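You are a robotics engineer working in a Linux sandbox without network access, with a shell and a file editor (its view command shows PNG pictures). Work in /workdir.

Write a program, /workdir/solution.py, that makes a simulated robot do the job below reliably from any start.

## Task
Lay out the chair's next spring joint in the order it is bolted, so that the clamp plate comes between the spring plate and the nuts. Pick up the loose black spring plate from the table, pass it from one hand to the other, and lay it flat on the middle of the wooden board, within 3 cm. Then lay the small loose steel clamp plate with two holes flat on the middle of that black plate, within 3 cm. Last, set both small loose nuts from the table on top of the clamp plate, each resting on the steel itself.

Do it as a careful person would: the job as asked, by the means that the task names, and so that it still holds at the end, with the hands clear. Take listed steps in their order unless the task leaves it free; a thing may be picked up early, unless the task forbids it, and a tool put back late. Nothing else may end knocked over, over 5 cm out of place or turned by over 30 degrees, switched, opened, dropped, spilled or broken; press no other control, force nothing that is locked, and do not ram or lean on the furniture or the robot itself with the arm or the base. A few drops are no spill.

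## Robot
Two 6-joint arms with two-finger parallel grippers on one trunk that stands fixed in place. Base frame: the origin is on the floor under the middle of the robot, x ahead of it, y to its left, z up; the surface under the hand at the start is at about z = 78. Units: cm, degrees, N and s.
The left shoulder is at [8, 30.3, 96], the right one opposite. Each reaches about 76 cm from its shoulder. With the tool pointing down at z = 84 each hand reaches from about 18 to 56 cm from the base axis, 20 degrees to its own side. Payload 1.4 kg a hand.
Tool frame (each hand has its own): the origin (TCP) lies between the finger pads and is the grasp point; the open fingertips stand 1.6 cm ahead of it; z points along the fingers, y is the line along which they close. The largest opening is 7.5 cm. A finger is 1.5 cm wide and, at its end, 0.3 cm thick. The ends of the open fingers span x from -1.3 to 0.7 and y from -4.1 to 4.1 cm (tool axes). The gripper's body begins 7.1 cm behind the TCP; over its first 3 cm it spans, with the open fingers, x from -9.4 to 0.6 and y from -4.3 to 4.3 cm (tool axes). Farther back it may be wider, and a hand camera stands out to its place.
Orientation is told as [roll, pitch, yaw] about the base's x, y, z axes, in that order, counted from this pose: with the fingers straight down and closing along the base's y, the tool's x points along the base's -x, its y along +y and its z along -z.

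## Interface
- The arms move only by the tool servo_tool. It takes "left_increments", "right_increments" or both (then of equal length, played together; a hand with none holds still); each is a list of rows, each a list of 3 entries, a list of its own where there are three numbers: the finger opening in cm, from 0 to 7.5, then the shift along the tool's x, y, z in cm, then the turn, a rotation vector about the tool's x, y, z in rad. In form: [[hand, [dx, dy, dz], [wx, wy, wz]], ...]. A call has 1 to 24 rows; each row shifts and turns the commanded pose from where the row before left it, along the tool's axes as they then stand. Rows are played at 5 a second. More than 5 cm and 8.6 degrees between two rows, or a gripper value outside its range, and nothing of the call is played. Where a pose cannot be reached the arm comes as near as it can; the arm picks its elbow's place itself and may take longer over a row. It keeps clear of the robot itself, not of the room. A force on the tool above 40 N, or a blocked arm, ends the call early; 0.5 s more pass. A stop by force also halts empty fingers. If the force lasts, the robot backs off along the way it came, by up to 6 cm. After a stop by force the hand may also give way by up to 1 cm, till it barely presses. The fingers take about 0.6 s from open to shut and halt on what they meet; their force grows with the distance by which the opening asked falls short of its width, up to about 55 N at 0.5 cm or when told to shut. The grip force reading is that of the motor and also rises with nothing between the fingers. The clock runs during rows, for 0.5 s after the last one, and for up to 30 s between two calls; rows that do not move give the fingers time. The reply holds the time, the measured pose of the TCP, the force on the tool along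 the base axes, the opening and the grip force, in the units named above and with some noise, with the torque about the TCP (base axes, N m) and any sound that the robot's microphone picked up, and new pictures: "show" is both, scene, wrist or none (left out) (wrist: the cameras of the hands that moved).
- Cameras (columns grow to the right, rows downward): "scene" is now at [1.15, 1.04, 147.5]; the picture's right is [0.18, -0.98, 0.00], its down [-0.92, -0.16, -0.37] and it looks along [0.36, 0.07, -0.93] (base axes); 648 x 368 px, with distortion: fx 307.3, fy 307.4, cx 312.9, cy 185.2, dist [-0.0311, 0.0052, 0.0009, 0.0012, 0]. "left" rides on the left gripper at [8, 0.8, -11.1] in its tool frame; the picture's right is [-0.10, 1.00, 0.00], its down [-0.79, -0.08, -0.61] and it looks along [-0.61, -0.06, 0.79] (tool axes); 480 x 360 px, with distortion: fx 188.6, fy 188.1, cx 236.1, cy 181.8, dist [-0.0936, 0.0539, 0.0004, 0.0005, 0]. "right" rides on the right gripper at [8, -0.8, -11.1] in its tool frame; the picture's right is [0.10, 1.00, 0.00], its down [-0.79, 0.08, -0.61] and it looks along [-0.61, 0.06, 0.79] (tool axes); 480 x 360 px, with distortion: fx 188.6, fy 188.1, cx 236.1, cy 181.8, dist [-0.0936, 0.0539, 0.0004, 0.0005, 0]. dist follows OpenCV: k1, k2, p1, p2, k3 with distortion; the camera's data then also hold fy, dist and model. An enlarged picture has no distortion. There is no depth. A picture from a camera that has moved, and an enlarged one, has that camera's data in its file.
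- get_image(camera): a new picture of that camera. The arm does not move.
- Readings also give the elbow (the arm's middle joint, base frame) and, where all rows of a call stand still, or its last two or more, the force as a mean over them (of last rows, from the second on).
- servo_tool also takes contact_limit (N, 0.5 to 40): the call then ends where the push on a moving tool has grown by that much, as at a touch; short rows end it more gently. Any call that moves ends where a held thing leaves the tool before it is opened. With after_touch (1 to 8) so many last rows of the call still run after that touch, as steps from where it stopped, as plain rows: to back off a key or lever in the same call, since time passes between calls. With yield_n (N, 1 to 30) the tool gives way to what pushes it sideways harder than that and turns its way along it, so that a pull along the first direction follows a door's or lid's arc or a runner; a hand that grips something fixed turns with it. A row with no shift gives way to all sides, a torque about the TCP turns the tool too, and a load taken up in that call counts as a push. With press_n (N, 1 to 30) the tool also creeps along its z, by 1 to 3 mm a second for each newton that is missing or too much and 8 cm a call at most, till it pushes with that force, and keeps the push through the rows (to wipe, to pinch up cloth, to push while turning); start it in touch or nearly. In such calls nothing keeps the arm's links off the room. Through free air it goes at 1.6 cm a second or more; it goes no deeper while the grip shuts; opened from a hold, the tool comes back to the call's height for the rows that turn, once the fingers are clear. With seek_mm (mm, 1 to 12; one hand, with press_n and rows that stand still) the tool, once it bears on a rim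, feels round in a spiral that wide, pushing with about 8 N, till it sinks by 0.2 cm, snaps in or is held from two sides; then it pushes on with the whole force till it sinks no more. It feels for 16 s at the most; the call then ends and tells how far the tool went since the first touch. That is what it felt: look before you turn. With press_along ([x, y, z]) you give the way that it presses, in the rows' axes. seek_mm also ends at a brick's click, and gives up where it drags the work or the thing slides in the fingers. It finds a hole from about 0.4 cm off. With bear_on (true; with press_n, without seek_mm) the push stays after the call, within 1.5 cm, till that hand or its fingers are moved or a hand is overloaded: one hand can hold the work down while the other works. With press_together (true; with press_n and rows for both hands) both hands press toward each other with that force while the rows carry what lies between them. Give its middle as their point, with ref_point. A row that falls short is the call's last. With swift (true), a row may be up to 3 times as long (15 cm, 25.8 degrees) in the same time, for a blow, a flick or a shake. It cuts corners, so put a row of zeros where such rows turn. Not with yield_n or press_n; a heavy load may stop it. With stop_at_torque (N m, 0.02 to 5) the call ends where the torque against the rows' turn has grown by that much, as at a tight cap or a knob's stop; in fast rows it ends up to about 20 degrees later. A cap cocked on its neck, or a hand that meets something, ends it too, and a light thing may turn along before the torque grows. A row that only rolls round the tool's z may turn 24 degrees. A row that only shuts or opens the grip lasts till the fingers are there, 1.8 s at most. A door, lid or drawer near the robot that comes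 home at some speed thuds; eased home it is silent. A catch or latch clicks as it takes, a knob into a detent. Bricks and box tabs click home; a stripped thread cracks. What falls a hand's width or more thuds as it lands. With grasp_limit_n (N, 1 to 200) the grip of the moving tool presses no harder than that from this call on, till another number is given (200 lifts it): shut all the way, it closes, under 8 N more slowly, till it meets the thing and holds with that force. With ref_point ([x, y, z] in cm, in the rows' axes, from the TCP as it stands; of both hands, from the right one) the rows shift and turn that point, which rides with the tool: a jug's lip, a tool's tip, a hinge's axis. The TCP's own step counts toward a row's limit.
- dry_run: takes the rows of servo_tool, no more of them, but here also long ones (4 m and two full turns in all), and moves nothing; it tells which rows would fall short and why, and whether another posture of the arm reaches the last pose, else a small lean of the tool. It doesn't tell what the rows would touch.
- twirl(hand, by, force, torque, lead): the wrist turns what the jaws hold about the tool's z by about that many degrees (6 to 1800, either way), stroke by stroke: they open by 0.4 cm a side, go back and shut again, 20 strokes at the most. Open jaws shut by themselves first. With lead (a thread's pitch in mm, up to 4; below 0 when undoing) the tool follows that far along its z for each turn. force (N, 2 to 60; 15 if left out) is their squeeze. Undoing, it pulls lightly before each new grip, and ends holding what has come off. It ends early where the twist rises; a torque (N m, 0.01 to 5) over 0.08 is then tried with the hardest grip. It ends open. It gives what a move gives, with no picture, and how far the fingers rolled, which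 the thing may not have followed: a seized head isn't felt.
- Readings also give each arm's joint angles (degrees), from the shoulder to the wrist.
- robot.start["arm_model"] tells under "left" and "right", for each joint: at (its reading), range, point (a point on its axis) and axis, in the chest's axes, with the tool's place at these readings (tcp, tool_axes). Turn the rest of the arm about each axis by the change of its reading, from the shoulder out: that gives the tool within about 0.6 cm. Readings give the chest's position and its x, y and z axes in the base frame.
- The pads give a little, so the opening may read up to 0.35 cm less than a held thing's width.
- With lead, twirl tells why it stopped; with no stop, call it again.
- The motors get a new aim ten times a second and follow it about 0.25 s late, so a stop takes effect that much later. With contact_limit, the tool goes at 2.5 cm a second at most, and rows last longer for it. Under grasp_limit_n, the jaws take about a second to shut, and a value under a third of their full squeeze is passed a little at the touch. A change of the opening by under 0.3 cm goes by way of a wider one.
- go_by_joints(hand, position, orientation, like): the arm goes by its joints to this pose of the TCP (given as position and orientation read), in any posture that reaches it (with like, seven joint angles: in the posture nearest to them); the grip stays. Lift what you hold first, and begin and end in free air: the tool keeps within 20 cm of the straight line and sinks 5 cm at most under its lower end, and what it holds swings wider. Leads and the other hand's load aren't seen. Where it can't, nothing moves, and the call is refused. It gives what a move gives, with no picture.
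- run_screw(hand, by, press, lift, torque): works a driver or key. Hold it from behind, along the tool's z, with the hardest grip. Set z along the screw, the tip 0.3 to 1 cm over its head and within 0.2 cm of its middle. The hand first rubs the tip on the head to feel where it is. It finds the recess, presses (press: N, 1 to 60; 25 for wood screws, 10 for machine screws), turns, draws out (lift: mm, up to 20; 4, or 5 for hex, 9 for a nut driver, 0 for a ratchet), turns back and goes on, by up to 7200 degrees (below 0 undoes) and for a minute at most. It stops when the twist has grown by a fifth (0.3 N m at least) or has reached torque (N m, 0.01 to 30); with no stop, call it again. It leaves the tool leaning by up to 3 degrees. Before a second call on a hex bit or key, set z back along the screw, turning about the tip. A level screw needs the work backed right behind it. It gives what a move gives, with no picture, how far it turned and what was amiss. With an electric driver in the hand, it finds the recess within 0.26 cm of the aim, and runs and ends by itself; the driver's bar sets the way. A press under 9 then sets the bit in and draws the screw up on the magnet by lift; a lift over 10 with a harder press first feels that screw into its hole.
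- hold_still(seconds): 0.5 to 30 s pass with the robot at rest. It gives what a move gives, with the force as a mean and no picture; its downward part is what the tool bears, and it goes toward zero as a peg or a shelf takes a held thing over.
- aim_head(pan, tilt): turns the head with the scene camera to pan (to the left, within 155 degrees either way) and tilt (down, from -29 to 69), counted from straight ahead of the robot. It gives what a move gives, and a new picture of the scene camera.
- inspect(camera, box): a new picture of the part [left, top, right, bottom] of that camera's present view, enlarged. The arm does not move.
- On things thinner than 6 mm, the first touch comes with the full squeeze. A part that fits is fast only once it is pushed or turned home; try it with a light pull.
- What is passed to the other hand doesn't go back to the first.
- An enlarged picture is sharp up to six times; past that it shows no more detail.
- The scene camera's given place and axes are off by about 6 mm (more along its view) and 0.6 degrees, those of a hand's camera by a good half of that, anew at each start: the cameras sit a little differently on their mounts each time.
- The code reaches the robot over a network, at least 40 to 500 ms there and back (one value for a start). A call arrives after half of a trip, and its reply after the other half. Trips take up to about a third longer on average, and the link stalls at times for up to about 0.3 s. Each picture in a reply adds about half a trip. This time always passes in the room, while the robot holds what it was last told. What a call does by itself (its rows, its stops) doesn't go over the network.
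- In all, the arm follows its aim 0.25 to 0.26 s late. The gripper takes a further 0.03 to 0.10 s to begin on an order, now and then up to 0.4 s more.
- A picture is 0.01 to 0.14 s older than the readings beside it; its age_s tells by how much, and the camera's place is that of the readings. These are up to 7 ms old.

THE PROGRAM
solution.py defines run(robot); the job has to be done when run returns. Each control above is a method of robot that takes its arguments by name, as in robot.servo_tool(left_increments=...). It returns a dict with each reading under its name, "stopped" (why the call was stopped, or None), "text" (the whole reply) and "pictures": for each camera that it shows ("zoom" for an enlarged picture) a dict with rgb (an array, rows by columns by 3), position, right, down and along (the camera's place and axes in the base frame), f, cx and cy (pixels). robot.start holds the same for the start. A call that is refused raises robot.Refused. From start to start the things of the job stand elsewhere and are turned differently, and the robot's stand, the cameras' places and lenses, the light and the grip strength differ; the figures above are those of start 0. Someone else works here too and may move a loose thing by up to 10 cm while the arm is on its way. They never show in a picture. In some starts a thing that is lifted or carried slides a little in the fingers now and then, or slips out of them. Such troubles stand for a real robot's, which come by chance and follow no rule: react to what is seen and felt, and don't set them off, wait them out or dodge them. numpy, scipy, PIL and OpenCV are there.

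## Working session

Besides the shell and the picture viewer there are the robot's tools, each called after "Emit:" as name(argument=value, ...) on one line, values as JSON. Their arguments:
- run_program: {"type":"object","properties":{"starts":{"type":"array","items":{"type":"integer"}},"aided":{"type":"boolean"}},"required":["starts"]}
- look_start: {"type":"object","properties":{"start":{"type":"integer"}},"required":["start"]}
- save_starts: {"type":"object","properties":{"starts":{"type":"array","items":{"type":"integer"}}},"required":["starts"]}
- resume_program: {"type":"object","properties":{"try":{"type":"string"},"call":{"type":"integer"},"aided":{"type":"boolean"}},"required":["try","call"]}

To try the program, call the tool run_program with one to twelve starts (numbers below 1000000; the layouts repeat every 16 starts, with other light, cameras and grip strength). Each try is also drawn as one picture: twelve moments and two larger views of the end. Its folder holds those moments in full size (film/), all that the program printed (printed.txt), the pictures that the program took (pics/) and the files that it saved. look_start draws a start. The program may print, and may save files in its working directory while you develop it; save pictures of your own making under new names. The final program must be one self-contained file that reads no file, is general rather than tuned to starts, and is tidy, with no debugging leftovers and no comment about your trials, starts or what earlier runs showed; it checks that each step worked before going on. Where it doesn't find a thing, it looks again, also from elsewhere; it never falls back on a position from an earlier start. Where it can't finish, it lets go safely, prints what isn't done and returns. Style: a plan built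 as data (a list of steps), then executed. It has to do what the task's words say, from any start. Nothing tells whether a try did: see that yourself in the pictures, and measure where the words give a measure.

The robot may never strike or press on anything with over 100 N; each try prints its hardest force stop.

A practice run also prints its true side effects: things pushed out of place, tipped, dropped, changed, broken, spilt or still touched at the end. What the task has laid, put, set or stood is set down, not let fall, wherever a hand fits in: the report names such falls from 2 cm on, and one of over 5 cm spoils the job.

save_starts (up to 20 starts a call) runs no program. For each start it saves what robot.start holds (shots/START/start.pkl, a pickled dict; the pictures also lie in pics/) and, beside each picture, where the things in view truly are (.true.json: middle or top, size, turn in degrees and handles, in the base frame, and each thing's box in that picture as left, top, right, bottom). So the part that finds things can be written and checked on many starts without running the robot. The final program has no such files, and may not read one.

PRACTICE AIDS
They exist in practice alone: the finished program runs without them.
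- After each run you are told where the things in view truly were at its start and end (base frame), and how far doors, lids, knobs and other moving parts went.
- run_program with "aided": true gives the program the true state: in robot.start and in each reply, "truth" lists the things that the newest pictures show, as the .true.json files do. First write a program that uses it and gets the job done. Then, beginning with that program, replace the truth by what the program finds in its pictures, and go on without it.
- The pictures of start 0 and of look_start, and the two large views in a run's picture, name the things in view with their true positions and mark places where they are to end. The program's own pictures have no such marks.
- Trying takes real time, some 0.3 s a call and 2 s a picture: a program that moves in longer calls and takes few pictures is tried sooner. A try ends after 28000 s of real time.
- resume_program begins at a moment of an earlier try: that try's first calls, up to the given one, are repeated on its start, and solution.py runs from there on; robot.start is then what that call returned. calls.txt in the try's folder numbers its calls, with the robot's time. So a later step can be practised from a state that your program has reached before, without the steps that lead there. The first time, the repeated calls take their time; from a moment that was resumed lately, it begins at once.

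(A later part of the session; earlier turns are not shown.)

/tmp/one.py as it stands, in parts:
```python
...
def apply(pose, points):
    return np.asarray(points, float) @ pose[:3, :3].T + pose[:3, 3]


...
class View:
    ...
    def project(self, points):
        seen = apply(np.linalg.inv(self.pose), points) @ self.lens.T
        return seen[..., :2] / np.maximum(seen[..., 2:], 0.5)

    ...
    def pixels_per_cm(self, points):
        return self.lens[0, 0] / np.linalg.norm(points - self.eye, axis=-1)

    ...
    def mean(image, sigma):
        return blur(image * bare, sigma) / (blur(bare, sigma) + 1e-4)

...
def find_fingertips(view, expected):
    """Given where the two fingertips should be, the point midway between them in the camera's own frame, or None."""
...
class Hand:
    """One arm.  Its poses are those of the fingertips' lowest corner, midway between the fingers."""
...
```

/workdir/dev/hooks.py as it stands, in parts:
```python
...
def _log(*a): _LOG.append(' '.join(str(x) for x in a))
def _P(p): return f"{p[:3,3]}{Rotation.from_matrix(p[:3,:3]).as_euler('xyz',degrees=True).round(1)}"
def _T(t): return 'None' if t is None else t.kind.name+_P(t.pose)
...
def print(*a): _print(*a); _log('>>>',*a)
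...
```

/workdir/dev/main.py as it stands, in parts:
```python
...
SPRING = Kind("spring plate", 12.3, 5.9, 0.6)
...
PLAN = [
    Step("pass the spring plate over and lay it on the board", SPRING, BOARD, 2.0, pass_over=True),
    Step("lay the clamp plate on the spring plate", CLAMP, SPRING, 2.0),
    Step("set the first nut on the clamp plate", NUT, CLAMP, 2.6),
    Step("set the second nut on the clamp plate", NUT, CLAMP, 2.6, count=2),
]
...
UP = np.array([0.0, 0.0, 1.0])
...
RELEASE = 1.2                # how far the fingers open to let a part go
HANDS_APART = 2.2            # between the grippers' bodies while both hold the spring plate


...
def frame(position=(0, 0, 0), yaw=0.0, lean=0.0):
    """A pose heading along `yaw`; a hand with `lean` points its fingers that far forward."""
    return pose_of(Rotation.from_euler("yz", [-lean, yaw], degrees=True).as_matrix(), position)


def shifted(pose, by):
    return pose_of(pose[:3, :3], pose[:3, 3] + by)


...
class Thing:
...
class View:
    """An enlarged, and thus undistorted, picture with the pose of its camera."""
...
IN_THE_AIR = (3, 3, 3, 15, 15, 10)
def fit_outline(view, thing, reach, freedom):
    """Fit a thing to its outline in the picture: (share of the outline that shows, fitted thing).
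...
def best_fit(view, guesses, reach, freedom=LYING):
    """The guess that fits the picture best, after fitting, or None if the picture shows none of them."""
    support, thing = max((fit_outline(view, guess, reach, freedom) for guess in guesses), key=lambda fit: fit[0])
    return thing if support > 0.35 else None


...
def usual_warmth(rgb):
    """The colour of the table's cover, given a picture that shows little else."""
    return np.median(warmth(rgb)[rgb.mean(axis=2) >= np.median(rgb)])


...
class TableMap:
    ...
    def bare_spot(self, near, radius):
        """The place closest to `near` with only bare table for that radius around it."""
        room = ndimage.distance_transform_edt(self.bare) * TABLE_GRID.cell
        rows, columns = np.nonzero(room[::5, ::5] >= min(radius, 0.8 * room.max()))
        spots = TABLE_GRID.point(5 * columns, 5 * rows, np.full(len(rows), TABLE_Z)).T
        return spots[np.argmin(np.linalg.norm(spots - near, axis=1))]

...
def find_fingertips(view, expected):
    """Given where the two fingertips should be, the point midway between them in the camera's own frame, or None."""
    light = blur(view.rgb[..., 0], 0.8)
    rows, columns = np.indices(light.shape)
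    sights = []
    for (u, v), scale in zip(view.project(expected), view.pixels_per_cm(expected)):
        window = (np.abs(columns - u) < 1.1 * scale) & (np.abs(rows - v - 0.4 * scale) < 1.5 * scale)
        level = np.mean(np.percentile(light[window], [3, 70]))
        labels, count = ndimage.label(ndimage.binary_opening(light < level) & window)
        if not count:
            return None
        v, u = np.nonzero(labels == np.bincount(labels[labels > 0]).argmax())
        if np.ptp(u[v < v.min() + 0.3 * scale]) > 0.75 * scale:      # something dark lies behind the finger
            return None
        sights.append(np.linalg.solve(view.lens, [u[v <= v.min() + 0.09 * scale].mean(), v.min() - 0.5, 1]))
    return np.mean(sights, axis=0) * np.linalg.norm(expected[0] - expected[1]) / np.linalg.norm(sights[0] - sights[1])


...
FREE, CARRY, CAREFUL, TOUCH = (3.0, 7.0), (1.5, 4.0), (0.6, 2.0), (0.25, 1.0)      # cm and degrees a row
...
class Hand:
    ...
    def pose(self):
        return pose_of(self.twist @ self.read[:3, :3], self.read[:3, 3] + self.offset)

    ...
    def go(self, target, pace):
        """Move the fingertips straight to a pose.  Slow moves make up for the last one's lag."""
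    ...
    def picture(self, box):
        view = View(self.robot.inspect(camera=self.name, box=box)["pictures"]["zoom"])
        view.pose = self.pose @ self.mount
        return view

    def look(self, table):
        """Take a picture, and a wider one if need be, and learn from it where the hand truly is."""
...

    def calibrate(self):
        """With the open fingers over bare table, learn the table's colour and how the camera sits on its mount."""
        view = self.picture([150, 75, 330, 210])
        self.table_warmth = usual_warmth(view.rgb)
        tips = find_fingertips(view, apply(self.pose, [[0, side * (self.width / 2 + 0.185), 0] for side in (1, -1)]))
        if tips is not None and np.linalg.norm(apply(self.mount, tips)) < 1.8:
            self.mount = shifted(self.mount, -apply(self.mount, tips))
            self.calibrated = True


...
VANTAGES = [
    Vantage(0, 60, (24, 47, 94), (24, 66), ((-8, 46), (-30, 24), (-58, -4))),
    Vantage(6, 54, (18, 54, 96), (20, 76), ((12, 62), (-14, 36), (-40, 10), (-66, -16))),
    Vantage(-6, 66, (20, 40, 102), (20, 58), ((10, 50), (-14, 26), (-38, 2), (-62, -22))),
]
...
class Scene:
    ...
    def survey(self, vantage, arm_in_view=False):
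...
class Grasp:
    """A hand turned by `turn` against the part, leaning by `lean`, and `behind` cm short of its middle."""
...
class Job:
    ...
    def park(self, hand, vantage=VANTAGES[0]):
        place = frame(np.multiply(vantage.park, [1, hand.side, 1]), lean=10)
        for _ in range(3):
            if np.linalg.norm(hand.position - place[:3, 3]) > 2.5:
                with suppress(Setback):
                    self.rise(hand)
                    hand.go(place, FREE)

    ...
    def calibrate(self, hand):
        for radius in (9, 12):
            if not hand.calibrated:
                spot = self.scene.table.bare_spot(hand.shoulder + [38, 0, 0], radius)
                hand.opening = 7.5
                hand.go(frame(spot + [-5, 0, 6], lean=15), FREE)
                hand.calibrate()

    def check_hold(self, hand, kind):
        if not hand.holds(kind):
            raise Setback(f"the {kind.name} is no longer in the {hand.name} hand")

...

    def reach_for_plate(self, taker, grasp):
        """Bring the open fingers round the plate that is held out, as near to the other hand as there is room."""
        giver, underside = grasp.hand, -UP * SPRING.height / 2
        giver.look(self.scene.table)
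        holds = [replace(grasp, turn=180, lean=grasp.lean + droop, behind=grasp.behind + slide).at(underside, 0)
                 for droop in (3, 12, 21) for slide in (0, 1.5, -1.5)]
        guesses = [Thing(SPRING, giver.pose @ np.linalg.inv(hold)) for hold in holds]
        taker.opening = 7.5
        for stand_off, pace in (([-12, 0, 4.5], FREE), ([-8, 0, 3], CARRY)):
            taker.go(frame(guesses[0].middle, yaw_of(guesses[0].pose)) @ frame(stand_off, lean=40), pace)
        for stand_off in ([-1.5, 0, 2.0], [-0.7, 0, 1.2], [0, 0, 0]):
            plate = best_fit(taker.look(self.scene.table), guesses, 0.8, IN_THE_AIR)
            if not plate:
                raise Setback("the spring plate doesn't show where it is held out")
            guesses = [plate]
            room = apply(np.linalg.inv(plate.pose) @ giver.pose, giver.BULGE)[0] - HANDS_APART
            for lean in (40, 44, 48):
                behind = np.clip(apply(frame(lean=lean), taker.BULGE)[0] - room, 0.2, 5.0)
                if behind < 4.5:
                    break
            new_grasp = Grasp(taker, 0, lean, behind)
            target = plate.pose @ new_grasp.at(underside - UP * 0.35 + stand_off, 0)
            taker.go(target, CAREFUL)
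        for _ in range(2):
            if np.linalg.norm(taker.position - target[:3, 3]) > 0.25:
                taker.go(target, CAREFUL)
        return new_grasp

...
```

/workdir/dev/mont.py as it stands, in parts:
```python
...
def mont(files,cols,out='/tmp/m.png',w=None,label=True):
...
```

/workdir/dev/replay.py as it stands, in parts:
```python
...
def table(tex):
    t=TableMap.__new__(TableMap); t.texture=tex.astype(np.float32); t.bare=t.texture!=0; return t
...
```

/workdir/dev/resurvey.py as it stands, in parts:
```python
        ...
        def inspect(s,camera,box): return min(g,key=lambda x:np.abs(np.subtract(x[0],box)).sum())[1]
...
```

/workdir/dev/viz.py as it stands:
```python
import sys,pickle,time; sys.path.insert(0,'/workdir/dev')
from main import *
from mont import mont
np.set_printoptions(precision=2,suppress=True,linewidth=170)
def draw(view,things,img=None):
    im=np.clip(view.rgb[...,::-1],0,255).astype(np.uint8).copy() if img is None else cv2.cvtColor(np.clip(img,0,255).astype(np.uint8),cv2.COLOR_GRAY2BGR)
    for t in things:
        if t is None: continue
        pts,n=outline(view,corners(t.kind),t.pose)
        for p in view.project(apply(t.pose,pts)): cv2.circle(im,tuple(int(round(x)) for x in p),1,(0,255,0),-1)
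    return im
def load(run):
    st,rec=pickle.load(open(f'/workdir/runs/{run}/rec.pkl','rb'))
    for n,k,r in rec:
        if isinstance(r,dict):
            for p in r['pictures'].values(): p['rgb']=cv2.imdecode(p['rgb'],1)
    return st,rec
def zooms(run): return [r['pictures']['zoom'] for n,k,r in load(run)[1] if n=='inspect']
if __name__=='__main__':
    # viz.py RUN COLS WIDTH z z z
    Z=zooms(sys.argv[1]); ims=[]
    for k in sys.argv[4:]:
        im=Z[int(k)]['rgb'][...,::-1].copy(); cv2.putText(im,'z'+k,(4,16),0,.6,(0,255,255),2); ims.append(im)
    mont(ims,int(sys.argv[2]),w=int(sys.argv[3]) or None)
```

```bash
cd /workdir && cp dev/main.py solution.py; grep -v '      fit' runs/022_start777771/log.txt | cut -c1-230 | head -90
```

```text
  #1 t2.7 l go [24. 47. 94.][  0. -10.   0.] err [0.04 0.2  0.26] lag [-0.04 -0.2  -0.26] F [0.3, -0.3, 1.4] w 7.52 mx 31.0
  #2 t6.5 r go [ 24. -47.  94.][  0. -10.   0.] err [-0.27  0.24 -0.02] lag [ 0.27 -0.24  0.02] F [-1.0, 2.6, -1.0] w 7.48 mx 30.9
      edges z3 0.90 clamp plate[36.43 17.17 78.2 ][ 0.  0. 89.]
      edges z3 0.90 clamp plate[36.43 17.17 78.2 ][ 0.  0. 89.]
      edges z3 0.93 clamp plate[36.46 17.18 78.2 ][ 0.  0. 90.]
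      edges z3 0.93 clamp plate[36.46 17.18 78.2 ][ 0.  0. 90.]
      edges z4 0.80 nut[44.93 24.36 78.28][ 0.  0. 30.]
      edges z4 0.78 nut[49.8  19.33 78.28][ 0.  0. 30.]
SURVEY z4 0.5 board[44.87  4.45 78.9 ][ 0.  -0.  89.6] spring plate[ 41.64 -29.22  78.3 ][ -0.   -0.  179.3] clamp plate[36.46 17.18 78.2 ][ 0.  0. 90.] nut[49.8  19.33 78.28][ 0.  0. 30.] nut[44.93 24.36 78.28][ 0.  0. 30.]
>>> pass the spring plate over and lay it on the board
  GRASP right 180 40 2.0
  #10 t19.6 r go [ 39.  -41.5  84. ][  0. -15.   0.] err [-0.18  0.06  0.29] lag [ 0.18 -0.06 -0.29] F [-3.7, 0.1, 0.4] w 7.48 mx 45.1
      truth ing p[42.1, -30.2, 78.3]0/0 amp p[36.5, 16.7, 78.2]0/0
    z5 r FINGERS False 0.17 [-7.39 -0.85 12.64]
  #12 t21.9 r go [ 39.  -44.5  84. ][  0. -15.   0.] err [0.09 0.08 0.18] lag [-0.09 -0.08 -0.18] F [-4.6, 2.8, -0.1] w 7.48 mx 45.1
      truth ing p[42.1, -30.2, 78.3]0/0 amp p[36.5, 16.7, 78.2]0/0
    z6 r FINGERS True 0.171 [-7.52 -0.66 12.68]
  #14 t24.9 r go [ 39.64 -29.2   83.6 ][  0.  -40.   -0.7] err [ 0.04 -0.01 -0.1 ] lag [-0.04  0.01  0.1 ] F [4.2, -0.7, -0.7] w 7.48 mx 35.4
      truth ing p[42.1, -30.2, 78.3]0/0 amp p[36.5, 16.7, 78.2]0/0
    z7 r look [ 39.16 -28.48  83.44][ -0.4 -40.3   0.5] off [-0.52  0.73 -0.05] [-0.7 -0.7  0.4]
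    sight spring plate[ 41.68 -29.2   78.3 ][ -0.   -0.  179.5]
  #16 t28.1 r go [ 39.68 -29.18  80.4 ][  0.  -40.   -0.5] err [0.17 0.16 0.37] lag [-0.21 -0.15 -0.27] F [0.2, 1.8, 2.7] w 7.48 mx 35.2
      truth ing p[42.1, -30.2, 78.3]0/0 amp p[36.5, 16.7, 78.2]0/0
    z8 r look [ 39.83 -28.81  80.89][  0.4 -40.3  -0.2] off [-0.55  0.94  0.06] [-0.4 -0.8  0.8]
    sight spring plate[ 41.71 -29.2   78.3 ][ -0.   -0.  179.6]
  #18 t30.7 r go [ 39.71 -29.18  79.2 ][  0.  -40.   -0.4] err [ 0.   -0.01 -0.01] lag [-0.22 -0.15 -0.25] F [-1.2, 0.8, 0.8] w 7.48 mx 35.0
      truth ing p[42.1, -30.2, 78.3]0/0 amp p[36.5, 16.7, 78.2]0/0
    z9 r look [ 39.74 -29.17  79.23][  0.1 -40.4  -0.3] off [-0.52  0.96  0.11] [-0.5 -0.8  0.8]
    sight spring plate[ 41.72 -29.2   78.3 ][ -0.   -0.  179.6]
  #20 t33.5 r go [ 39.72 -29.18  78.35][  0.  -40.   -0.4] err [ 0.12 -0.01  0.1 ] lag [-0.34 -0.14 -0.36] F [0.1, 0.9, 2.6] w 7.48 mx 35.2
  #21 t35.2 r go [ 39.72 -29.18  77.85][  0.  -40.   -0.4] err [-0.04  0.01  0.09] lag [-0.3  -0.14 -0.45] F [-2.2, 0.7, 6.1] w 7.47 mx 35.0
  #22 r GRIP 0 w 5.78 N 50.6 [ 39.7  -29.22  77.93][ -0.1 -40.4  -0.3]
  #23 t39.1 r go [ 39.7  -29.22  82.9 ][ -0.1 -40.4  -0.3] err [-0.64 -0.02 -0.76] lag [0.64 0.02 0.76] F [-1.2, 0.3, -3.9] w 5.78 mx 35.2
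  #24 t44.9 r go [40.12 -3.55 82.51][ -0. -40.  90.] err [-0.16 -0.47 -0.06] lag [0.16 0.47 0.06] F [-3.3, -2.7, -1.0] w 5.78 mx 46.7
      truth ing p[40.6, -3.1, 82.5]89/1 amp p[36.5, 16.7, 78.2]0/0
    z10 r look [40.31 -4.5  82.21][ -0.6 -39.9  89. ] off [-0.18  0.48 -0.14] [-0.1 -1.4  0.2]
  #26 t47.9 r go [40.37  2.45 82.6 ][ -0. -40.  90.] err [-0.46 -0.38 -0.18] lag [0.46 0.38 0.18] F [-4.7, -3.9, -0.1] w 5.78 mx 46.3
  #27 t49.4 r go [40.37  2.45 82.6 ][ -0. -40.  90.] err [0.3  0.15 0.15] lag [0.16 0.23 0.03] F [-3.8, -3.4, -1.1] w 5.78 mx 47.0
  #28 t52.2 l go [37.5 34.  84. ][  0. -15.   0.] err [-0.31  0.08 -0.01] lag [ 0.31 -0.08  0.01] F [-3.0, -1.1, -0.1] w 7.52 mx 44.0
      truth ing p[40.9, 3.9, 83.0]91/1 amp p[36.5, 16.7, 78.2]0/0 outer[45.0, 24.0, 78.3]-90/0 inner[50.0, 19.0, 78.3]-90/0
    z11 l FINGERS True 0.188 [-7.43  0.59 13.31]
      truth ing p[40.9, 4.0, 83.0]91/1 amp p[36.5, 16.7, 78.2]0/0 inner[50.0, 19.0, 78.3]-90/0
    z12 r look [40.77  2.48 82.72][  0.3 -40.   90.1] off [-0.08  0.36 -0.17] [ 0.  -1.3  0.3]
  #31 t57.6 l go [40.68 16.49 87.41][  0.  -40.  -89.6] err [-0.07  0.14  0.18] lag [ 0.07 -0.14 -0.18] F [-5.0, -0.3, -0.1] w 7.52 mx 48.3
  #32 t59.4 l go [40.71 12.49 85.91][  0.  -40.  -89.6] err [0.21 0.01 0.5 ] lag [-0.21 -0.01 -0.5 ] F [-1.7, 1.8, 0.7] w 7.52 mx 48.3
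      truth ing p[40.9, 4.0, 83.0]91/1 amp p[36.5, 16.7, 78.2]0/0
    z13 l look [41.05 13.17 86.1 ][  0.6 -39.6 -91. ] off [ 0.13  0.67 -0.31] [ 0.7  0.2 -1. ]
  #34 t63.1 l go [40.74  9.19 84.08][ -1.5 -44.9 -88.8] err [ 0.11  0.22 -0.03] lag [-0.32 -0.23 -0.47] F [-0.6, 0.7, 1.7] w 7.52 mx 48.4
      truth ing p[40.9, 4.0, 83.0]91/1 amp p[36.5, 16.7, 78.2]0/0
    z14 l look [40.8   9.37 84.05][  0.1 -44.3 -89.7] off [ 0.07  0.63 -0.32] [ 1.1 -0.  -0.7]
  #36 t65.4 l go [40.7   8.41 83.35][ -0.9 -44.8 -89.1] err [-0.08 -0.08 -0.15] lag [-0.24 -0.15 -0.32] F [-1.2, 2.0, 0.9] w 7.52 mx 48.0
      truth ing p[40.9, 4.0, 83.0]91/1 amp p[36.5, 16.7, 78.2]0/0
    z15 l look [40.63  8.39 83.21][ -0.3 -44.6 -89.6] off [ 0.09  0.69 -0.31] [ 1.2  0.1 -0.9]
  #38 t67.8 l go [40.71  8.62 82.2 ][ -1.  -40.7 -89.3] err [-0.35 -0.02 -0.17] lag [ 0.11 -0.13 -0.15] F [-4.0, 1.5, -0.7] w 7.52 mx 47.9
  #39 t69.1 l go [40.71  8.62 82.2 ][ -1.  -40.7 -89.3] err [-0.01 -0.12  0.1 ] lag [ 0.12 -0.01 -0.24] F [-3.5, 0.9, 0.3] w 7.52 mx 48.2
  #40 l GRIP 0 w 5.83 N 49.9 [40.74  8.55 82.23][ -0.4 -41.2 -89.6]
  #41 r GRIP 7.5 w 7.5 N 0.1 [40.71  2.56 82.71][  0.5 -40.1  90.1]
  #42 t75.9 r go [40.73 -2.44 84.71][  0.5 -40.1  90.1] err [ 0.21  0.34 -0.41] lag [-0.06 -0.1   0.43] F [2.5, 1.3, -1.2] w 7.5 mx 47.8
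  #43 t80.5 r go [ 24. -47.  94.][  0. -10.   0.] err [ 0.05  0.06 -0.17] lag [-0.05 -0.06  0.17] F [-1.8, 1.9, -0.8] w 7.5 mx 30.7
  GRASP left 210 40 4.4674593940896745
  #45 t83.7 l go [42.66  8.33 82.6 ][  0.  -40.  -60.4] err [-0.37  0.49 -0.9 ] lag [ 0.37 -0.49  0.9 ] F [3.6, -1.9, -2.0] w 5.83 mx 44.0
      truth ing p[44.3, 4.9, 82.2]121/3 amp p[36.5, 16.7, 78.2]0/0
    z16 l look [42.25  8.93 81.64][ -1.2 -38.5 -59.2] off [ 0.06  0.8  -0.37] [ 1.2  0.1 -0.4]
    sight board[44.88  4.4  78.9 ][ 0.   0.  89.4]
  #47 t86.0 l go [42.69  8.29 80.8 ][  0.  -40.  -60.6] err [-0.28  0.    0.5 ] lag [ 0.65 -0.49  0.39] F [-3.9, 1.9, 0.1] w 5.83 mx 43.9
      truth ing p[44.5, 4.3, 82.0]120/2 amp p[36.5, 16.7, 78.2]0/0
    z17 l look [42.41  8.29 81.39][ -0.7 -38.7 -59.8] off [ 0.06  0.8  -0.28] [ 1.1 -0.  -0.3]
    sight board[44.88  4.4  78.9 ][ 0.   0.  89.4]
  #49 t88.4 l go [42.68  8.29 81.19][  0.  -40.  -60.6] err [-0.09  0.09 -0.16] lag [ 0.74 -0.58  0.55] F [-4.8, 1.5, -0.2] w 5.83 mx 44.1
  #50 t90.2 l go [42.68  8.29 80.3 ][  0.  -40.  -60.6] err [ 0.08 -0.11  0.3 ] lag [ 0.66 -0.47  0.25] F [-3.0, 1.6, 0.1] w 5.83 mx 44.2
  #51 t92.1 l go [42.68  8.29 79.8 ][  0.  -40.  -60.6] err [ 0.5  -0.22  0.35] lag [ 0.16 -0.25 -0.1 ] F [0.8, -0.5, 1.8] w 5.83 mx 44.3
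  #52 t93.9 l go [42.68  8.29 79.8 ][  0.  -40.  -60.6] err [ 0.23 -0.12  0.04] lag [-0.07 -0.13 -0.14] F [1.7, -1.6, 1.9] w 5.83 mx 43.9
  #53 l GRIP 7.1 w 7.12 N 0.0 [43.    8.18 79.85][  0.3 -39.8 -60.7]
  #54 t97.5 l go [43.    8.18 82.9 ][  0.3 -39.8 -60.7] err [-0.29  0.18 -0.65] lag [ 0.29 -0.18  0.65] F [1.5, -1.6, -3.5] w 7.12 mx 44.0
  #55 t101.7 l go [24. 47. 94.][  0. -10.   0.] err [-0.16 -0.21  0.  ] lag [ 0.16  0.21 -0.  ] F [-1.4, -3.1, -1.8] w 7.12 mx 30.6
      edges z21 0.90 clamp plate[36.43 17.17 78.2 ][ 0.  0. 89.]
      edges z21 0.90 clamp plate[36.43 17.17 78.2 ][ 0.  0. 89.]
      edges z21 0.93 clamp plate[36.46 17.18 78.2 ][ 0.  0. 90.]
      edges z21 0.93 clamp plate[36.46 17.18 78.2 ][ 0.  0. 90.]
      edges z22 0.79 nut[44.93 24.36 78.28][ 0.  0. 30.]
      edges z22 0.79 nut[49.8  19.33 78.28][ 0.  0. 30.]
SURVEY z22 0.5 board[44.87  4.46 78.9 ][ 0.  -0.  89.7] spring plate[44.72  4.42 80.1 ][  0.   -0.  119.8] clamp plate[36.46 17.18 78.2 ][ 0.  0. 90.] nut[49.8  19.33 78.28][ 0.  0. 30.] nut[44.93 24.36 78.28][ 0.  0. 30.]
>>> lay the clamp plate on the spring plate
  GRASP left 180 30 0.15
  #62 t114.5 l go [36.46 17.33 83.6 ][  0. -30. -90.] err [-0.3   0.44 -0.04] lag [ 0.3  -0.44  0.04] F [-4.0, 1.0, -0.6] w 3.99 mx 44.0
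      truth ing p[44.9, 4.0, 80.1]120/0 amp p[36.5, 16.7, 78.2]0/0 outer[45.0, 24.0, 78.3]-90/0 inner[50.0, 19.0, 78.3]-90/0
    z23 l look [36.26 17.67 83.66][ -0.3 -29.9 -89.8] off [ 0.16  0.7  -0.19] [ 0.9  0.1 -0.8]
      edges z23 0.84 clamp plate[36.51 17.28 78.2 ][ 0.  0. 89.]
    sight clamp plate[36.51 17.28 78.2 ][ 0.  0. 89.]
  #64 t117.7 l go [36.51 17.43 80.4 ][  0. -30. -91.] err [ 0.55 -0.29  0.46] lag [-0.25 -0.15 -0.42] F [0.8, 1.0, 1.7] w 3.99 mx 44.8
```

```bash
cd /workdir && cat dev/mont.py; python - <<'E'
import sys,cv2; sys.path.insert(0,'dev')
from mont import mont
ims=[]
for k in '013 016 021 032 037 038 042 045 047 055 056 060'.split():
    im=cv2.imread(f'runs/021_start777771/pics/{k}_zoom.png'); cv2.putText(im,k,(4,26),0,.9,(0,255,255),2); ims.append(im)
mont(ims,3,w=560)
E
cat > solution.py <<'E'
def run(robot):
    print(robot.start["text"])
    r=robot.inspect(camera="left",box=[70,0,410,255])
    print([t for t in r["truth"] if "spring" in t["name"]])
    robot.inspect(camera="right",box=[70,0,410,255])
    robot.inspect(camera="scene",box=[230,110,390,230])
E
```

```text
import sys,cv2,numpy as np
def mont(files,cols,out='/tmp/m.png',w=None,label=True):
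    ims=[cv2.imread(f) if isinstance(f,str) else f for f in files]
    if w: ims=[cv2.resize(i,(w,int(i.shape[0]*w/i.shape[1])),interpolation=cv2.INTER_AREA) for i in ims]
    H=max(i.shape[0] for i in ims);W=max(i.shape[1] for i in ims)
    rows=-(-len(ims)//cols); M=np.zeros((rows*H,cols*W,3),np.uint8)
    for k,i in enumerate(ims):
        r,c=divmod(k,cols); M[r*H:r*H+i.shape[0],c*W:c*W+i.shape[1]]=i
        if label and isinstance(files[k],str): cv2.putText(M,'/'.join(files[k].split('/')[-3::2])[:-4],(c*W+3,r*H+12),0,0.4,(0,255,255),1)
    cv2.imwrite(out,M)
if __name__=='__main__':
    mont(sys.argv[3:],int(sys.argv[1]),w=int(sys.argv[2]) or None)
```

View /tmp/m.png

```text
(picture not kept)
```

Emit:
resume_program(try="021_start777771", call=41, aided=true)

```text
start 777771: the program ran to its end; ended at 79 s after 3 calls; force stops 0; side effects: new plate is still touched; new plate doesn't lie flat; picture: runs/023_start777771/film.png
truly, at the start (base frame, cm): new spring plate middle [42.1, -30.2, 78.3], turned 0.0 degrees; backing board top [45.0, 4.0, 79.8], turned -90.0 degrees; loose clamp plate middle [36.5, 16.7, 78.2], turned 0.0 degrees; combination spanner middle [72.0, -9.2, 78.3], turned -172.0 degrees; drill battery middle [71.4, -16.9, 80.8], turned 87.0 degrees
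truly, at the end (base frame, cm): new spring plate middle [42.2, 0.7, 81.0], turned 88.0 degrees; backing board top [45.0, 4.0, 79.8], turned -90.0 degrees; loose clamp plate middle [36.5, 16.7, 78.2], turned 0.0 degrees; combination spanner middle [72.0, -9.2, 78.3], turned -172.0 degrees; release button of the drill battery middle [72.0, -12.1, 80.7], slid to -0.0 (shut 0.0, open 0.2); drill battery middle [71.4, -16.9, 80.8], turned 87.0 degrees; ball-pein hammer middle [73.2, 1.2, 79.3], turned -158.0 degrees; cordless drill middle [82.0, -15.2, 80.8], turned 87.0 degrees
truly, parts that move: release button of the drill battery slides from 0 (shut) to 2 (open) mm: -0 at the start, -0 to -0 on the way, -0 at the end
time: 76.6
left_position: [39.34, 6.89, 82.6]
left_orientation: [-2.9, -48.9, -87.2]
left_wrist_force: [-1.7, 5.9, 4.2]
left_mean force: [-0.54, 6.07, 4.38]
left_torque: [-0.62, -0.11, -0.19]
left_gripper_width: 0.0
left_gripper_force: 39.4
left_joint angles: [21.8, 26.8, 0.0, 116.0, 15.1, 45.1, -57.5]
left_elbow: [19.06, 25.07, 119.59]
right_position: [42.06, 0.67, 82.52]
right_orientation: [1.6, -34.6, 86.5]
right_wrist_force: [0.4, -7.0, -2.0]
right_mean force: [0.18, -6.81, -2.12]
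right_torque: [0.34, 0.06, 0.16]
right_gripper_width: 5.79
right_gripper_force: 50.9
right_joint angles: [34.5, 38.6, 0.0, 91.1, 28.7, 62.3, -47.2]
right_elbow: [21.1, -19.47, 116.68]
left joints allow a turn about the tool's z of: [60.0, -180.0]
chest position: [-0.0, 0.02, 96.01]
chest axes: [[1.0, 0.0, 0.0], [0.0, 1.0, 0.0], [0.0, 0.0, 1.0]]
head pan, tilt: [-0.1, 60.0]
[{'name': 'new spring plate', 'centre': [42.2, 0.7, 81.0], 'size': [12.3, 5.9, 0.6], 'yaw': 88.0, 'tilt': 7, 'foot_top_z': [79.9, 82.1]}]
```

```bash
cd /workdir && cp dev/main.py solution.py; ls runs | tail -3
```

```text
021_start905532
022_start777771
023_start777771
```

```bash
cd /workdir && cat > dev/f777.py <<'E'
import sys,json; sys.path.insert(0,'/workdir/dev')
from viz import *
import main
D='/workdir/runs/021_start777771/pics/'
def pic(k,cam='zoom'):
    p=json.load(open(f'{D}{k:03d}_{cam}.json')); p['rgb']=cv2.imread(f'{D}{k:03d}_{cam}.png')[...,::-1]; return p
def P(p): return f"{p[:3,3]}{Rotation.from_matrix(p[:3,:3]).as_euler('xyz',degrees=True).round(1)}"
class Fake:
    def __init__(s): s.start=load('022_start777771')[0]; s.q=[]
    def inspect(s,camera,box): return {'pictures':{'zoom':pic(s.q.pop(0) if len(s.q)>1 else s.q[0])}}
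    def aim_head(s,**k): return {'pictures':{'scene':pic(4,'scene')}}
r=Fake(); job=Job(r,PLAN); r.q=[5,6,7,8,9]; job.scene.survey(VANTAGES[0])
L,R=job.hands; m0={h:h.mount.copy() for h in job.hands}
def at(h,*k):
    h.read=View(pic(k[0])).pose@np.linalg.inv(m0[h]); r.q=list(k)
if __name__=='__main__':
    at(R,13); R.calibrate(); print('R',R.calibrated,m0[R][:3,3],R.mount[:3,3])
    for k in (16,18,21,32,38): at(R,k); R.look(job.scene.table); print(k,P(R.pose),R.offset)
    at(L,37); L.calibrate(); print('L',L.calibrated,m0[L][:3,3],L.mount[:3,3])
    grasp=Grasp(R,180,40,2.0); underside=-UP*.3
    holds=[replace(grasp,turn=180,lean=grasp.lean+d,behind=grasp.behind+s).at(underside,0) for d in (3,12,21) for s in (0,1.5,-1.5)]
    guesses=[Thing(SPRING,R.pose@np.linalg.inv(h)) for h in holds]; ims=[]
    for k in (42,45,47):
        at(L,k); v=L.look(job.scene.table); print(k,P(L.pose),L.offset)
        for g in guesses:
            s,t=fit_outline(v,g,.8,IN_THE_AIR); print('    ',P(g.pose),round(s,2),P(t.pose))
        plate=best_fit(v,guesses,.8,IN_THE_AIR); guesses=[plate]; ims.append(draw(v,[plate])[250:520,200:560])
    mont(ims,3,w=560)
E
python dev/f777.py; grep -A14 'z13 l look' runs/022_start777771/log.txt | grep fit
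```

```text
R True [-7.39 -0.85 12.64] [-6.22 -1.06 11.3 ]
16 [ 37.31 -28.08  83.75][ -0.2 -40.3   0.6] [-2.43  1.11  0.24]
18 [ 39.48 -28.82  80.55][ -0.6 -39.7  -0. ] [-2.44  1.33  0.37]
21 [ 40.08 -29.31  79.58][ -0.1 -40.4  -0.6] [-2.46  1.35  0.39]
32 [41.84 -6.61 82.22][ -1.1 -39.7  89.4] [-0.71 -1.27  0.17]
38 [40.86  2.49 82.57][  0.  -40.1  90.5] [-0.49 -1.45  0.07]
L True [-7.56  0.71 12.59] [-7.44  0.59 13.32]
42 [41.14 13.22 86.1 ][  0.6 -39.8 -91. ] [ 0.16  0.7  -0.32]
     [40.85  4.5  82.77][ -0.   -2.9 -89.5] 0.93 [41.22  3.92 82.45][ -0.7  -1.5 -89.5]
     [40.83  6.   82.69][ -0.   -2.9 -89.5] 0.72 [41.23  4.99 82.5 ][ -0.4  -4.  -89.1]
     [40.86  3.   82.84][ -0.   -2.9 -89.5] 0.93 [41.22  3.92 82.44][ -0.7  -1.5 -89.5]
     [40.85  4.51 82.45][ -0.  -11.9 -89.5] 0.68 [41.23  4.99 82.49][ -0.5  -4.  -89.1]
     [40.83  5.98 82.14][ -0.  -11.9 -89.5] 0.53 [41.29  6.78 82.61][ -0.1  -8.1 -86.8]
     [40.86  3.04 82.76][ -0.  -11.9 -89.5] 0.93 [41.22  3.92 82.44][ -0.7  -1.5 -89.5]
     [40.85  4.47 82.14][ -0.  -20.9 -89.5] 0.0 [41.23  6.52 84.22][ -0.2 -34.7 -88.2]
     [40.83  5.87 81.6 ][ -0.  -20.9 -89.5] 0.54 [41.28  6.78 82.58][ -0.4  -8.3 -86.9]
     [40.86  3.06 82.67][ -0.  -20.9 -89.5] 0.4 [40.93  5.21 83.56][  9.3 -16.  -92.6]
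45 [41.36  9.22 83.46][  0.7 -44.7 -89.7] [ 0.18  0.73 -0.32]
     [41.22  3.92 82.45][ -0.7  -1.5 -89.5] 0.9 [41.23  4.   82.54][ -0.5  -1.4 -89.4]
47 [41.1   9.39 83.11][  0.3 -42.3 -89. ] [ 0.17  0.75 -0.31]
     [41.23  4.   82.54][ -0.5  -1.4 -89.4] 0.91 [41.    3.43 82.23][ -0.9  -2.9 -89.6]
      fit 0.90 spring plate[40.73  4.08 82.82][ -1.1  -0.9 -89.9]
      fit 0.69 spring plate[40.77  5.48 82.9 ][ -1.2  -4.  -89. ]
      fit 0.90 spring plate[40.73  4.08 82.82][ -1.1  -0.9 -89.9]
      fit 0.71 spring plate[40.76  5.5  82.89][ -1.2  -4.1 -89.1]
      fit 0.50 spring plate[40.84  5.34 82.99][ -1.3  -2.7 -88.9]
      fit 0.58 spring plate[41.1   3.6  83.82][  3.  -14.4 -83.6]
      fit 0.00 spring plate[40.95  4.06 84.84][  0.6 -24.2 -86.9]
      fit 0.44 spring plate[40.62  7.16 82.56][ -0.2 -12.2 -84.7]
      fit 0.00 spring plate[40.94  7.01 84.22][ 16.2 -12.6 -85. ]
      fit 0.91 spring plate[40.71  4.11 82.86][ -0.7  -0.8 -89.8]
```

View /tmp/m.png

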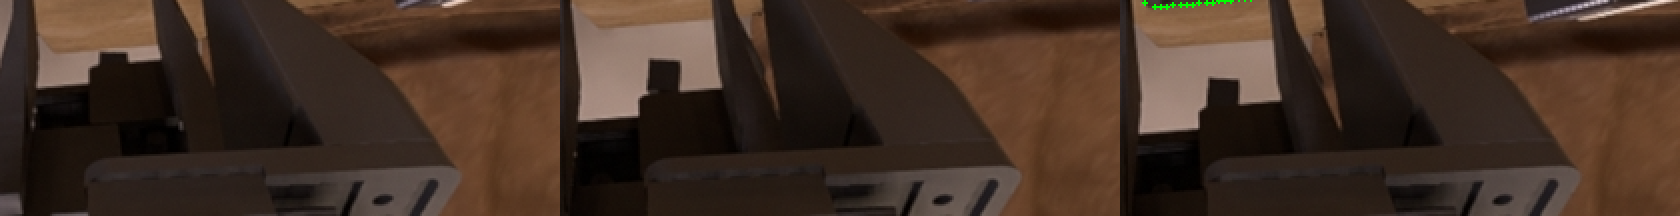

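```bash
cd /workdir
cat > dev/caldata.py <<'E'
import sys,glob,json,os; sys.path.insert(0,'/workdir/dev')
from viz import *
class F: pass
out=[]
for d in sorted(glob.glob('/workdir/runs/*/rec.pkl')):
    run=d.split('/')[-2]
    try: st,rec=pickle.load(open(d,'rb'))
    except Exception: continue
    f=F(); f.start=st
    for n,k,r in rec:
        if n=='inspect' and k['box']==[150,75,330,210]:
            h=Hand(f,k['camera']); p=r['pictures']['zoom']; p['rgb']=cv2.imdecode(p['rgb'],1)
            out.append((run,h.name,p,h.mount,r.get(h.name+'_gripper_width',7.5)))
st=pickle.load(open('/workdir/runs/022_start777771/rec.pkl','rb'))[0]; f=F(); f.start=st
D='/workdir/runs/021_start777771/pics/013_zoom'; p=json.load(open(D+'.json')); p['rgb']=cv2.imread(D+'.png')[...,::-1]
out.append(('BAD','right',p,Hand(f,'right').mount,7.48))
pickle.dump(out,open('/tmp/cal.pkl','wb')); print(len(out))
E
python dev/caldata.py; cat > dev/caltest.py <<'E'
import sys; sys.path.insert(0,'/workdir/dev')
from viz import *
C=pickle.load(open('/tmp/cal.pkl','rb')); res=[]; ims=[]; seen=set()
for run,name,p,mount,w in C:
    v=View(p); v.pose=mount.copy(); exp=np.array([[0,s*(w/2+.185),0] for s in (1,-1)])
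    t=find_fingertips(v,exp); c=None if t is None else apply(mount,t)
    key=(run.split('_')[-1],name)
    if c is not None and key not in seen and run!='BAD': seen.add(key); res.append(mount[:3,:3].T@c)
    if c is None or np.linalg.norm(c)>1.0:
        print(run,name,c); im=p['rgb'][...,::-1].copy()
        for (u,vv),s in zip(v.project(exp),v.pixels_per_cm(exp)): cv2.rectangle(im,(int(u-1.1*s),int(vv-1.1*s)),(int(u+1.1*s),int(vv+1.9*s)),(0,255,0),1)
        cv2.putText(im,run+' '+str(c),(4,22),0,.7,(0,255,255),2); ims.append(im)
res=np.array(res); print(len(res),'camera axes mean',res.mean(0),'sd',res.std(0),'max',np.abs(res).max(0),'norm max',np.sort(np.linalg.norm(res,axis=1))[-5:])
mont(ims[-12:],4,w=400)
E
python dev/caltest.py
```

```text
166
009_start2 right [ 0.74 -0.3  -0.74]
009_start2 right [ 0.73 -0.31 -0.71]
009_start5 right None
009_start5 right [ 0.82  0.11 -0.62]
010_start2 right [ 0.74 -0.3  -0.74]
010_start2 right [ 0.73 -0.31 -0.71]
010_start5 right None
010_start5 right [ 0.82  0.11 -0.62]
011_start10 right None
011_start11 right None
011_start2 right [ 0.74 -0.3  -0.74]
011_start2 right [ 0.73 -0.31 -0.72]
012_start103 right [-1.23  0.17  1.59]
012_start108 right None
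012_start109 right [-1.26  0.16  1.49]
013_start215 left [-0.88  0.08  0.65]
014_start2 right [ 0.74 -0.3  -0.74]
016_start10 right None
016_start5 right None
016_start5 right [ 0.82  0.11 -0.62]
017_start5 right None
017_start5 right [ 0.82  0.11 -0.62]
018_start311 right None
022_start777771 right [-1.23  0.22  1.32]
BAD right [-1.17  0.21  1.35]
90 camera axes mean [-0.06 -0.07 -0.05] sd [0.26 0.22 0.54] max [0.82 0.67 2.  ] norm max [1.09 1.1  1.82 1.96 2.02]
```

View /tmp/m.png

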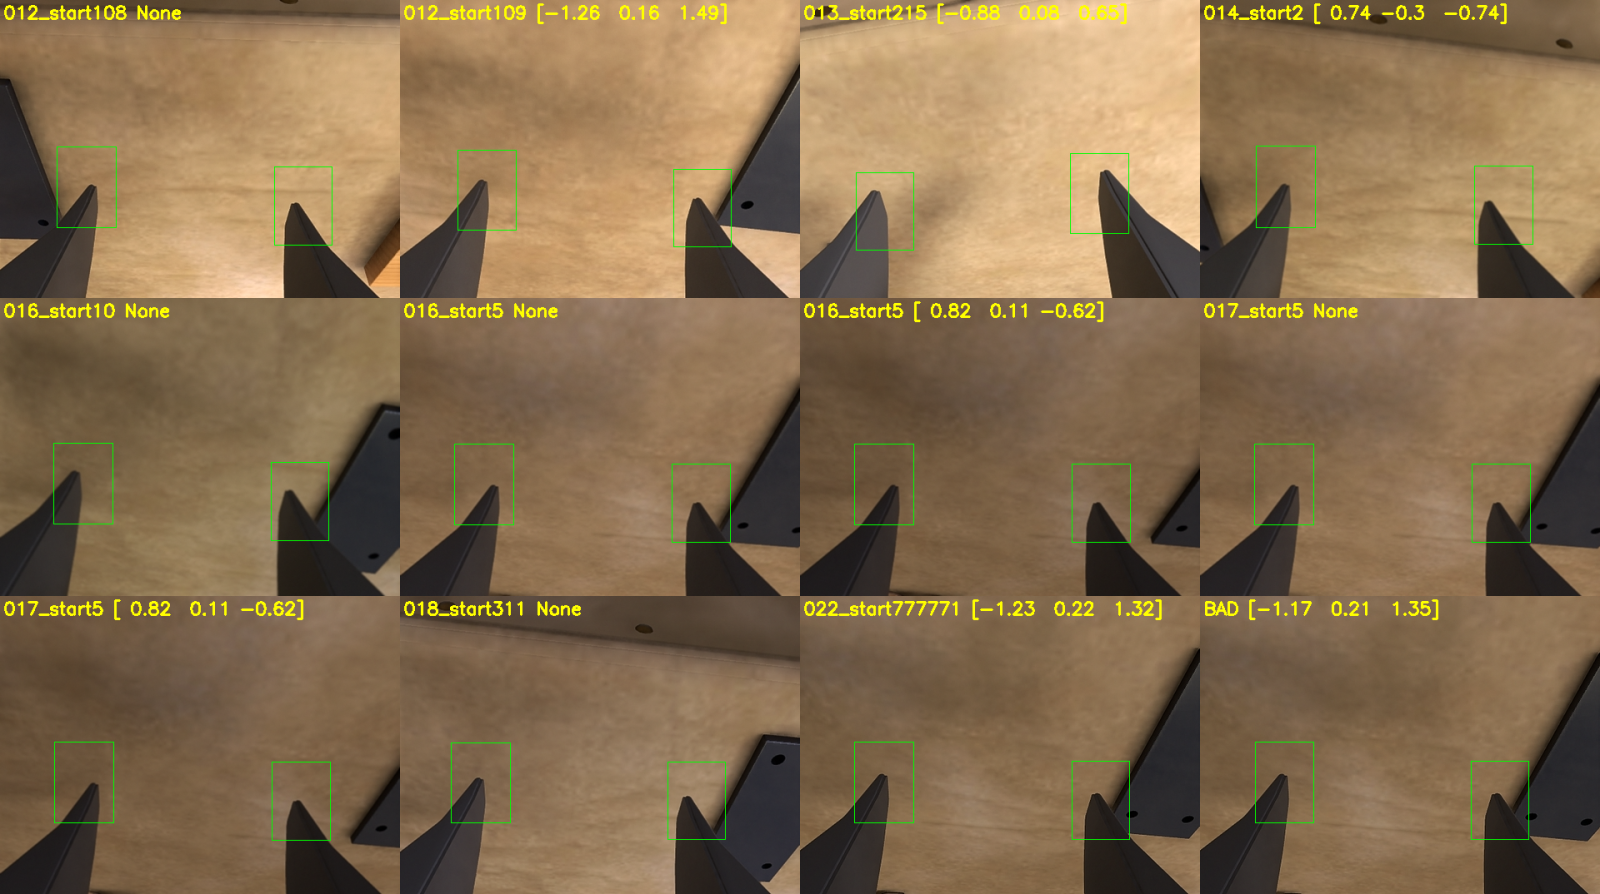

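```bash
cd /workdir && python - <<'E'
s=open('dev/main.py').read()
def rep(a,b):
    global s
    assert s.count(a)==1,a
    s=s.replace(a,b)
rep('''        level = np.mean(np.percentile(light[window], [3, 70]))
        labels, count = ndimage.label(ndimage.binary_opening(light < level) & window)
        if not count:
            return None
        v, u = np.nonzero(labels == np.bincount(labels[labels > 0]).argmax())
        if np.ptp(u[v < v.min() + 0.3 * scale]) > 0.75 * scale:      # something dark lies behind the finger
            return None
''','''        dark = ndimage.binary_opening(light < np.mean(np.percentile(light[window], [3, 70])))
        labels, _ = ndimage.label(dark & window)
        finger = dark & window & (labels == np.bincount(labels[labels > 0], minlength=1).argmax())
        overhung = np.roll(ndimage.maximum_filter1d(dark, int(scale), axis=1), 1, axis=0)
        peaks = columns[finger & ~overhung]
        if not peaks.size or np.ptp(peaks) > 0.5 * scale:      # something dark lies behind the finger
            return None
        v, u = np.nonzero(finger & (np.abs(columns - peaks.mean()) < 0.4 * scale))
''')
rep('''    def calibrate(self):
        """With the open fingers over bare table, learn the table's colour and how the camera sits on its mount."""
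        view = self.picture([150, 75, 330, 210])
        self.table_warmth = usual_warmth(view.rgb)
        tips = find_fingertips(view, apply(self.pose, [[0, side * (self.width / 2 + 0.185), 0] for side in (1, -1)]))
        if tips is not None and np.linalg.norm(apply(self.mount, tips)) < 1.8:
            self.mount = shifted(self.mount, -apply(self.mount, tips))
            self.calibrated = True
''','''    def calibrate(self, spots):
        """Over these bare spots, learn the table's colour and, from two pictures that agree, how the camera sits."""
        self.opening, errors = 7.5, []
        for spot, height in zip(spots, (6, 5, 4)):
            self.go(frame(spot + [-5, 0, height], lean=15), FREE)
            view = self.picture([150, 75, 330, 210])
            self.table_warmth = usual_warmth(view.rgb)
            tips = find_fingertips(view, apply(self.pose, np.outer((1, -1), [0, self.width / 2 + 0.185, 0])))
            if tips is None:
                continue
            error = apply(self.mount, tips)
            if np.linalg.norm(error) < 1.8 and any(np.linalg.norm(error - other) < 0.25 for other in errors):
                self.mount, self.calibrated = shifted(self.mount, -error), True
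                return
            errors.append(error)
''')
rep('''        for radius in (9, 12):
            if not hand.calibrated:
                spot = self.scene.table.bare_spot(hand.shoulder + [38, 0, 0], radius)
                hand.opening = 7.5
                hand.go(frame(spot + [-5, 0, 6], lean=15), FREE)
                hand.calibrate()
''','''        if not hand.calibrated:
            hand.calibrate(self.scene.table.bare_spot(hand.shoulder + [38, 0, 0], radius) for radius in (9, 11, 12))
''')
open('dev/main.py','w').write(s)
E
python dev/caltest.py; python - <<'E'
import sys; sys.path.insert(0,'/workdir/dev')
from viz import *
import main_v018 as old
C=pickle.load(open('/tmp/cal.pkl','rb')); d=[]; by={}
for run,name,p,mount,w in C:
    v=View(p); v.pose=mount.copy(); exp=np.outer((1,-1),[0,w/2+.185,0])
    a,b=find_fingertips(v,exp),old.find_fingertips(v,exp)
    if a is not None: by.setdefault((run.split('_')[-1].replace('BAD','start777771'),name),[]).append(a)
    if a is not None and b is not None: d.append((round(np.linalg.norm(a-b),2),run))
print('new vs old',sorted(d)[-7:])
print('spread within a start',sorted((round(max(np.linalg.norm(x-y) for x in v for y in v),2),k) for k,v in by.items())[-6:])
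E
```

```text
009_start2 right [ 0.74 -0.3  -0.74]
009_start2 right [ 0.73 -0.31 -0.71]
009_start5 right [ 0.82  0.11 -0.62]
009_start5 right [ 0.82  0.11 -0.62]
010_start2 right [ 0.74 -0.3  -0.74]
010_start2 right [ 0.73 -0.31 -0.71]
010_start5 right [ 0.82  0.11 -0.62]
010_start5 right [ 0.82  0.11 -0.62]
011_start2 right [ 0.74 -0.3  -0.74]
011_start2 right [ 0.73 -0.31 -0.72]
013_start215 left [-0.88  0.08  0.65]
014_start2 right [ 0.74 -0.3  -0.74]
016_start5 right [ 0.82  0.11 -0.62]
016_start5 right [ 0.82  0.11 -0.62]
017_start5 right [ 0.82  0.11 -0.62]
017_start5 right [ 0.82  0.11 -0.62]
90 camera axes mean [-0.07 -0.07  0.01] sd [0.25 0.22 0.42] max [0.82 0.67 1.06] norm max [0.93 0.95 1.03 1.09 1.1 ]
new vs old [(np.float64(0.0), '019_start6'), (np.float64(0.0), '022_start777771'), (np.float64(0.0), '022_start777771'), (np.float64(1.45), '012_start103'), (np.float64(1.94), 'BAD'), (np.float64(2.0), '022_start777771'), (np.float64(2.01), '012_start109')]
spread within a start [(np.float64(0.03), ('start11', 'left')), (np.float64(0.03), ('start2', 'right')), (np.float64(0.03), ('start6', 'right')), (np.float64(0.04), ('start777771', 'right')), (np.float64(0.05), ('start0', 'right')), (np.float64(0.05), ('start3', 'left'))]
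```

```bash
cd /workdir && python - <<'E'
s=open('dev/main.py').read()
def rep(a,b):
    global s
    assert s.count(a)==1,a
    s=s.replace(a,b)
rep('''HANDS_APART = 2.2            # between the grippers' bodies while both hold the spring plate
''','''HAND_GAPS = 2.2, 3.4, 4.6    # between the grippers' bodies at the handover; wider after each miss
''')
rep('''        for _ in range(3):
            self.check_hold(giver, SPRING)
            new_grasp = self.reach_for_plate(taker, grasp)
''','''        for gap in HAND_GAPS:
            self.check_hold(giver, SPRING)
            new_grasp = self.reach_for_plate(taker, grasp, gap)
''')
rep('def reach_for_plate(self, taker, grasp):','def reach_for_plate(self, taker, grasp, gap):')
rep('round the plate that is held out, as near to the other hand as there is room."""','round the plate that is held out, leaving this gap to the other hand."""')
rep('giver.BULGE)[0] - HANDS_APART','giver.BULGE)[0] - gap')
rep('is no longer in the {hand.name} hand','is not in the {hand.name} hand')
open('dev/main.py','w').write(s)
E
awk 'length>120' dev/main.py
cat > dev/inject_cal.py <<'E'

_cal=Hand.calibrate
def _bad(h,spots):
    _cal(h,spots)
    if h.name=='right': h.mount=shifted(h.mount,np.array([1.3,-0.4,-1.38]))
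Hand.calibrate=_bad
ATTEMPTS=3
del PLAN[1:]
E
cat dev/main.py dev/inject_cal.py dev/hooks.py > solution.py && python -c "import solution"
```

```text
(no output)
```

Emit:
run_program(starts=[777771,109], aided=true)

```text
start 777771: the program ran to its end; ended at 158 s after 90 calls; force stops 0; side effects: none; picture: runs/024_start777771/film.png
truly, at the start (base frame, cm): new spring plate middle [42.1, -30.2, 78.3], turned 0.0 degrees; backing board top [45.0, 4.0, 79.8], turned -90.0 degrees; loose clamp plate middle [36.5, 16.7, 78.2], turned 0.0 degrees; combination spanner middle [72.0, -9.2, 78.3], turned -172.0 degrees; drill battery middle [71.4, -16.9, 80.8], turned 87.0 degrees
truly, at the end (base frame, cm): new spring plate middle [45.3, 3.2, 80.1], turned 104.0 degrees; backing board top [45.0, 4.0, 79.8], turned -90.0 degrees; loose clamp plate middle [36.5, 16.7, 78.2], turned 0.0 degrees; upper rear outer nut middle [45.0, 24.0, 78.3], turned -90.0 degrees; upper rear inner nut middle [50.0, 19.0, 78.3], turned -90.0 degrees
truly, parts that move: release button of the drill battery slides from 0 (shut) to 2 (open) mm: -0 at the start, -0 to -0 on the way, -0 at the end
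pass the spring plate over and lay it on the board

start 109: the program ran to its end; ended at 134 s after 78 calls; force stops 0; side effects: none; picture: runs/024_start109/film.png
truly, at the start (base frame, cm): new spring plate middle [41.1, -23.7, 78.3], turned 0.0 degrees; backing board top [45.0, -1.0, 79.8], turned -90.0 degrees; loose clamp plate middle [37.0, 13.3, 78.2], turned 0.0 degrees
truly, at the end (base frame, cm): new spring plate middle [45.1, -1.6, 80.1], turned 104.0 degrees; backing board top [45.0, -1.0, 79.8], turned -90.0 degrees; loose clamp plate middle [37.0, 13.3, 78.2], turned 0.0 degrees; upper rear outer nut middle [45.0, 19.0, 78.3], turned -90.0 degrees; upper rear inner nut middle [50.0, 14.0, 78.3], turned -90.0 degrees
truly, parts that move: drill direction switch slides from -4 (shut) to 4 (open) mm: -3.5 at the start, -3.5 to -3.5 on the way, -3.5 at the end; release button of the drill battery slides from 0 (shut) to 2 (open) mm: -0 at the start, -0 to -0 on the way, -0 at the end
pass the spring plate over and lay it on the board
```

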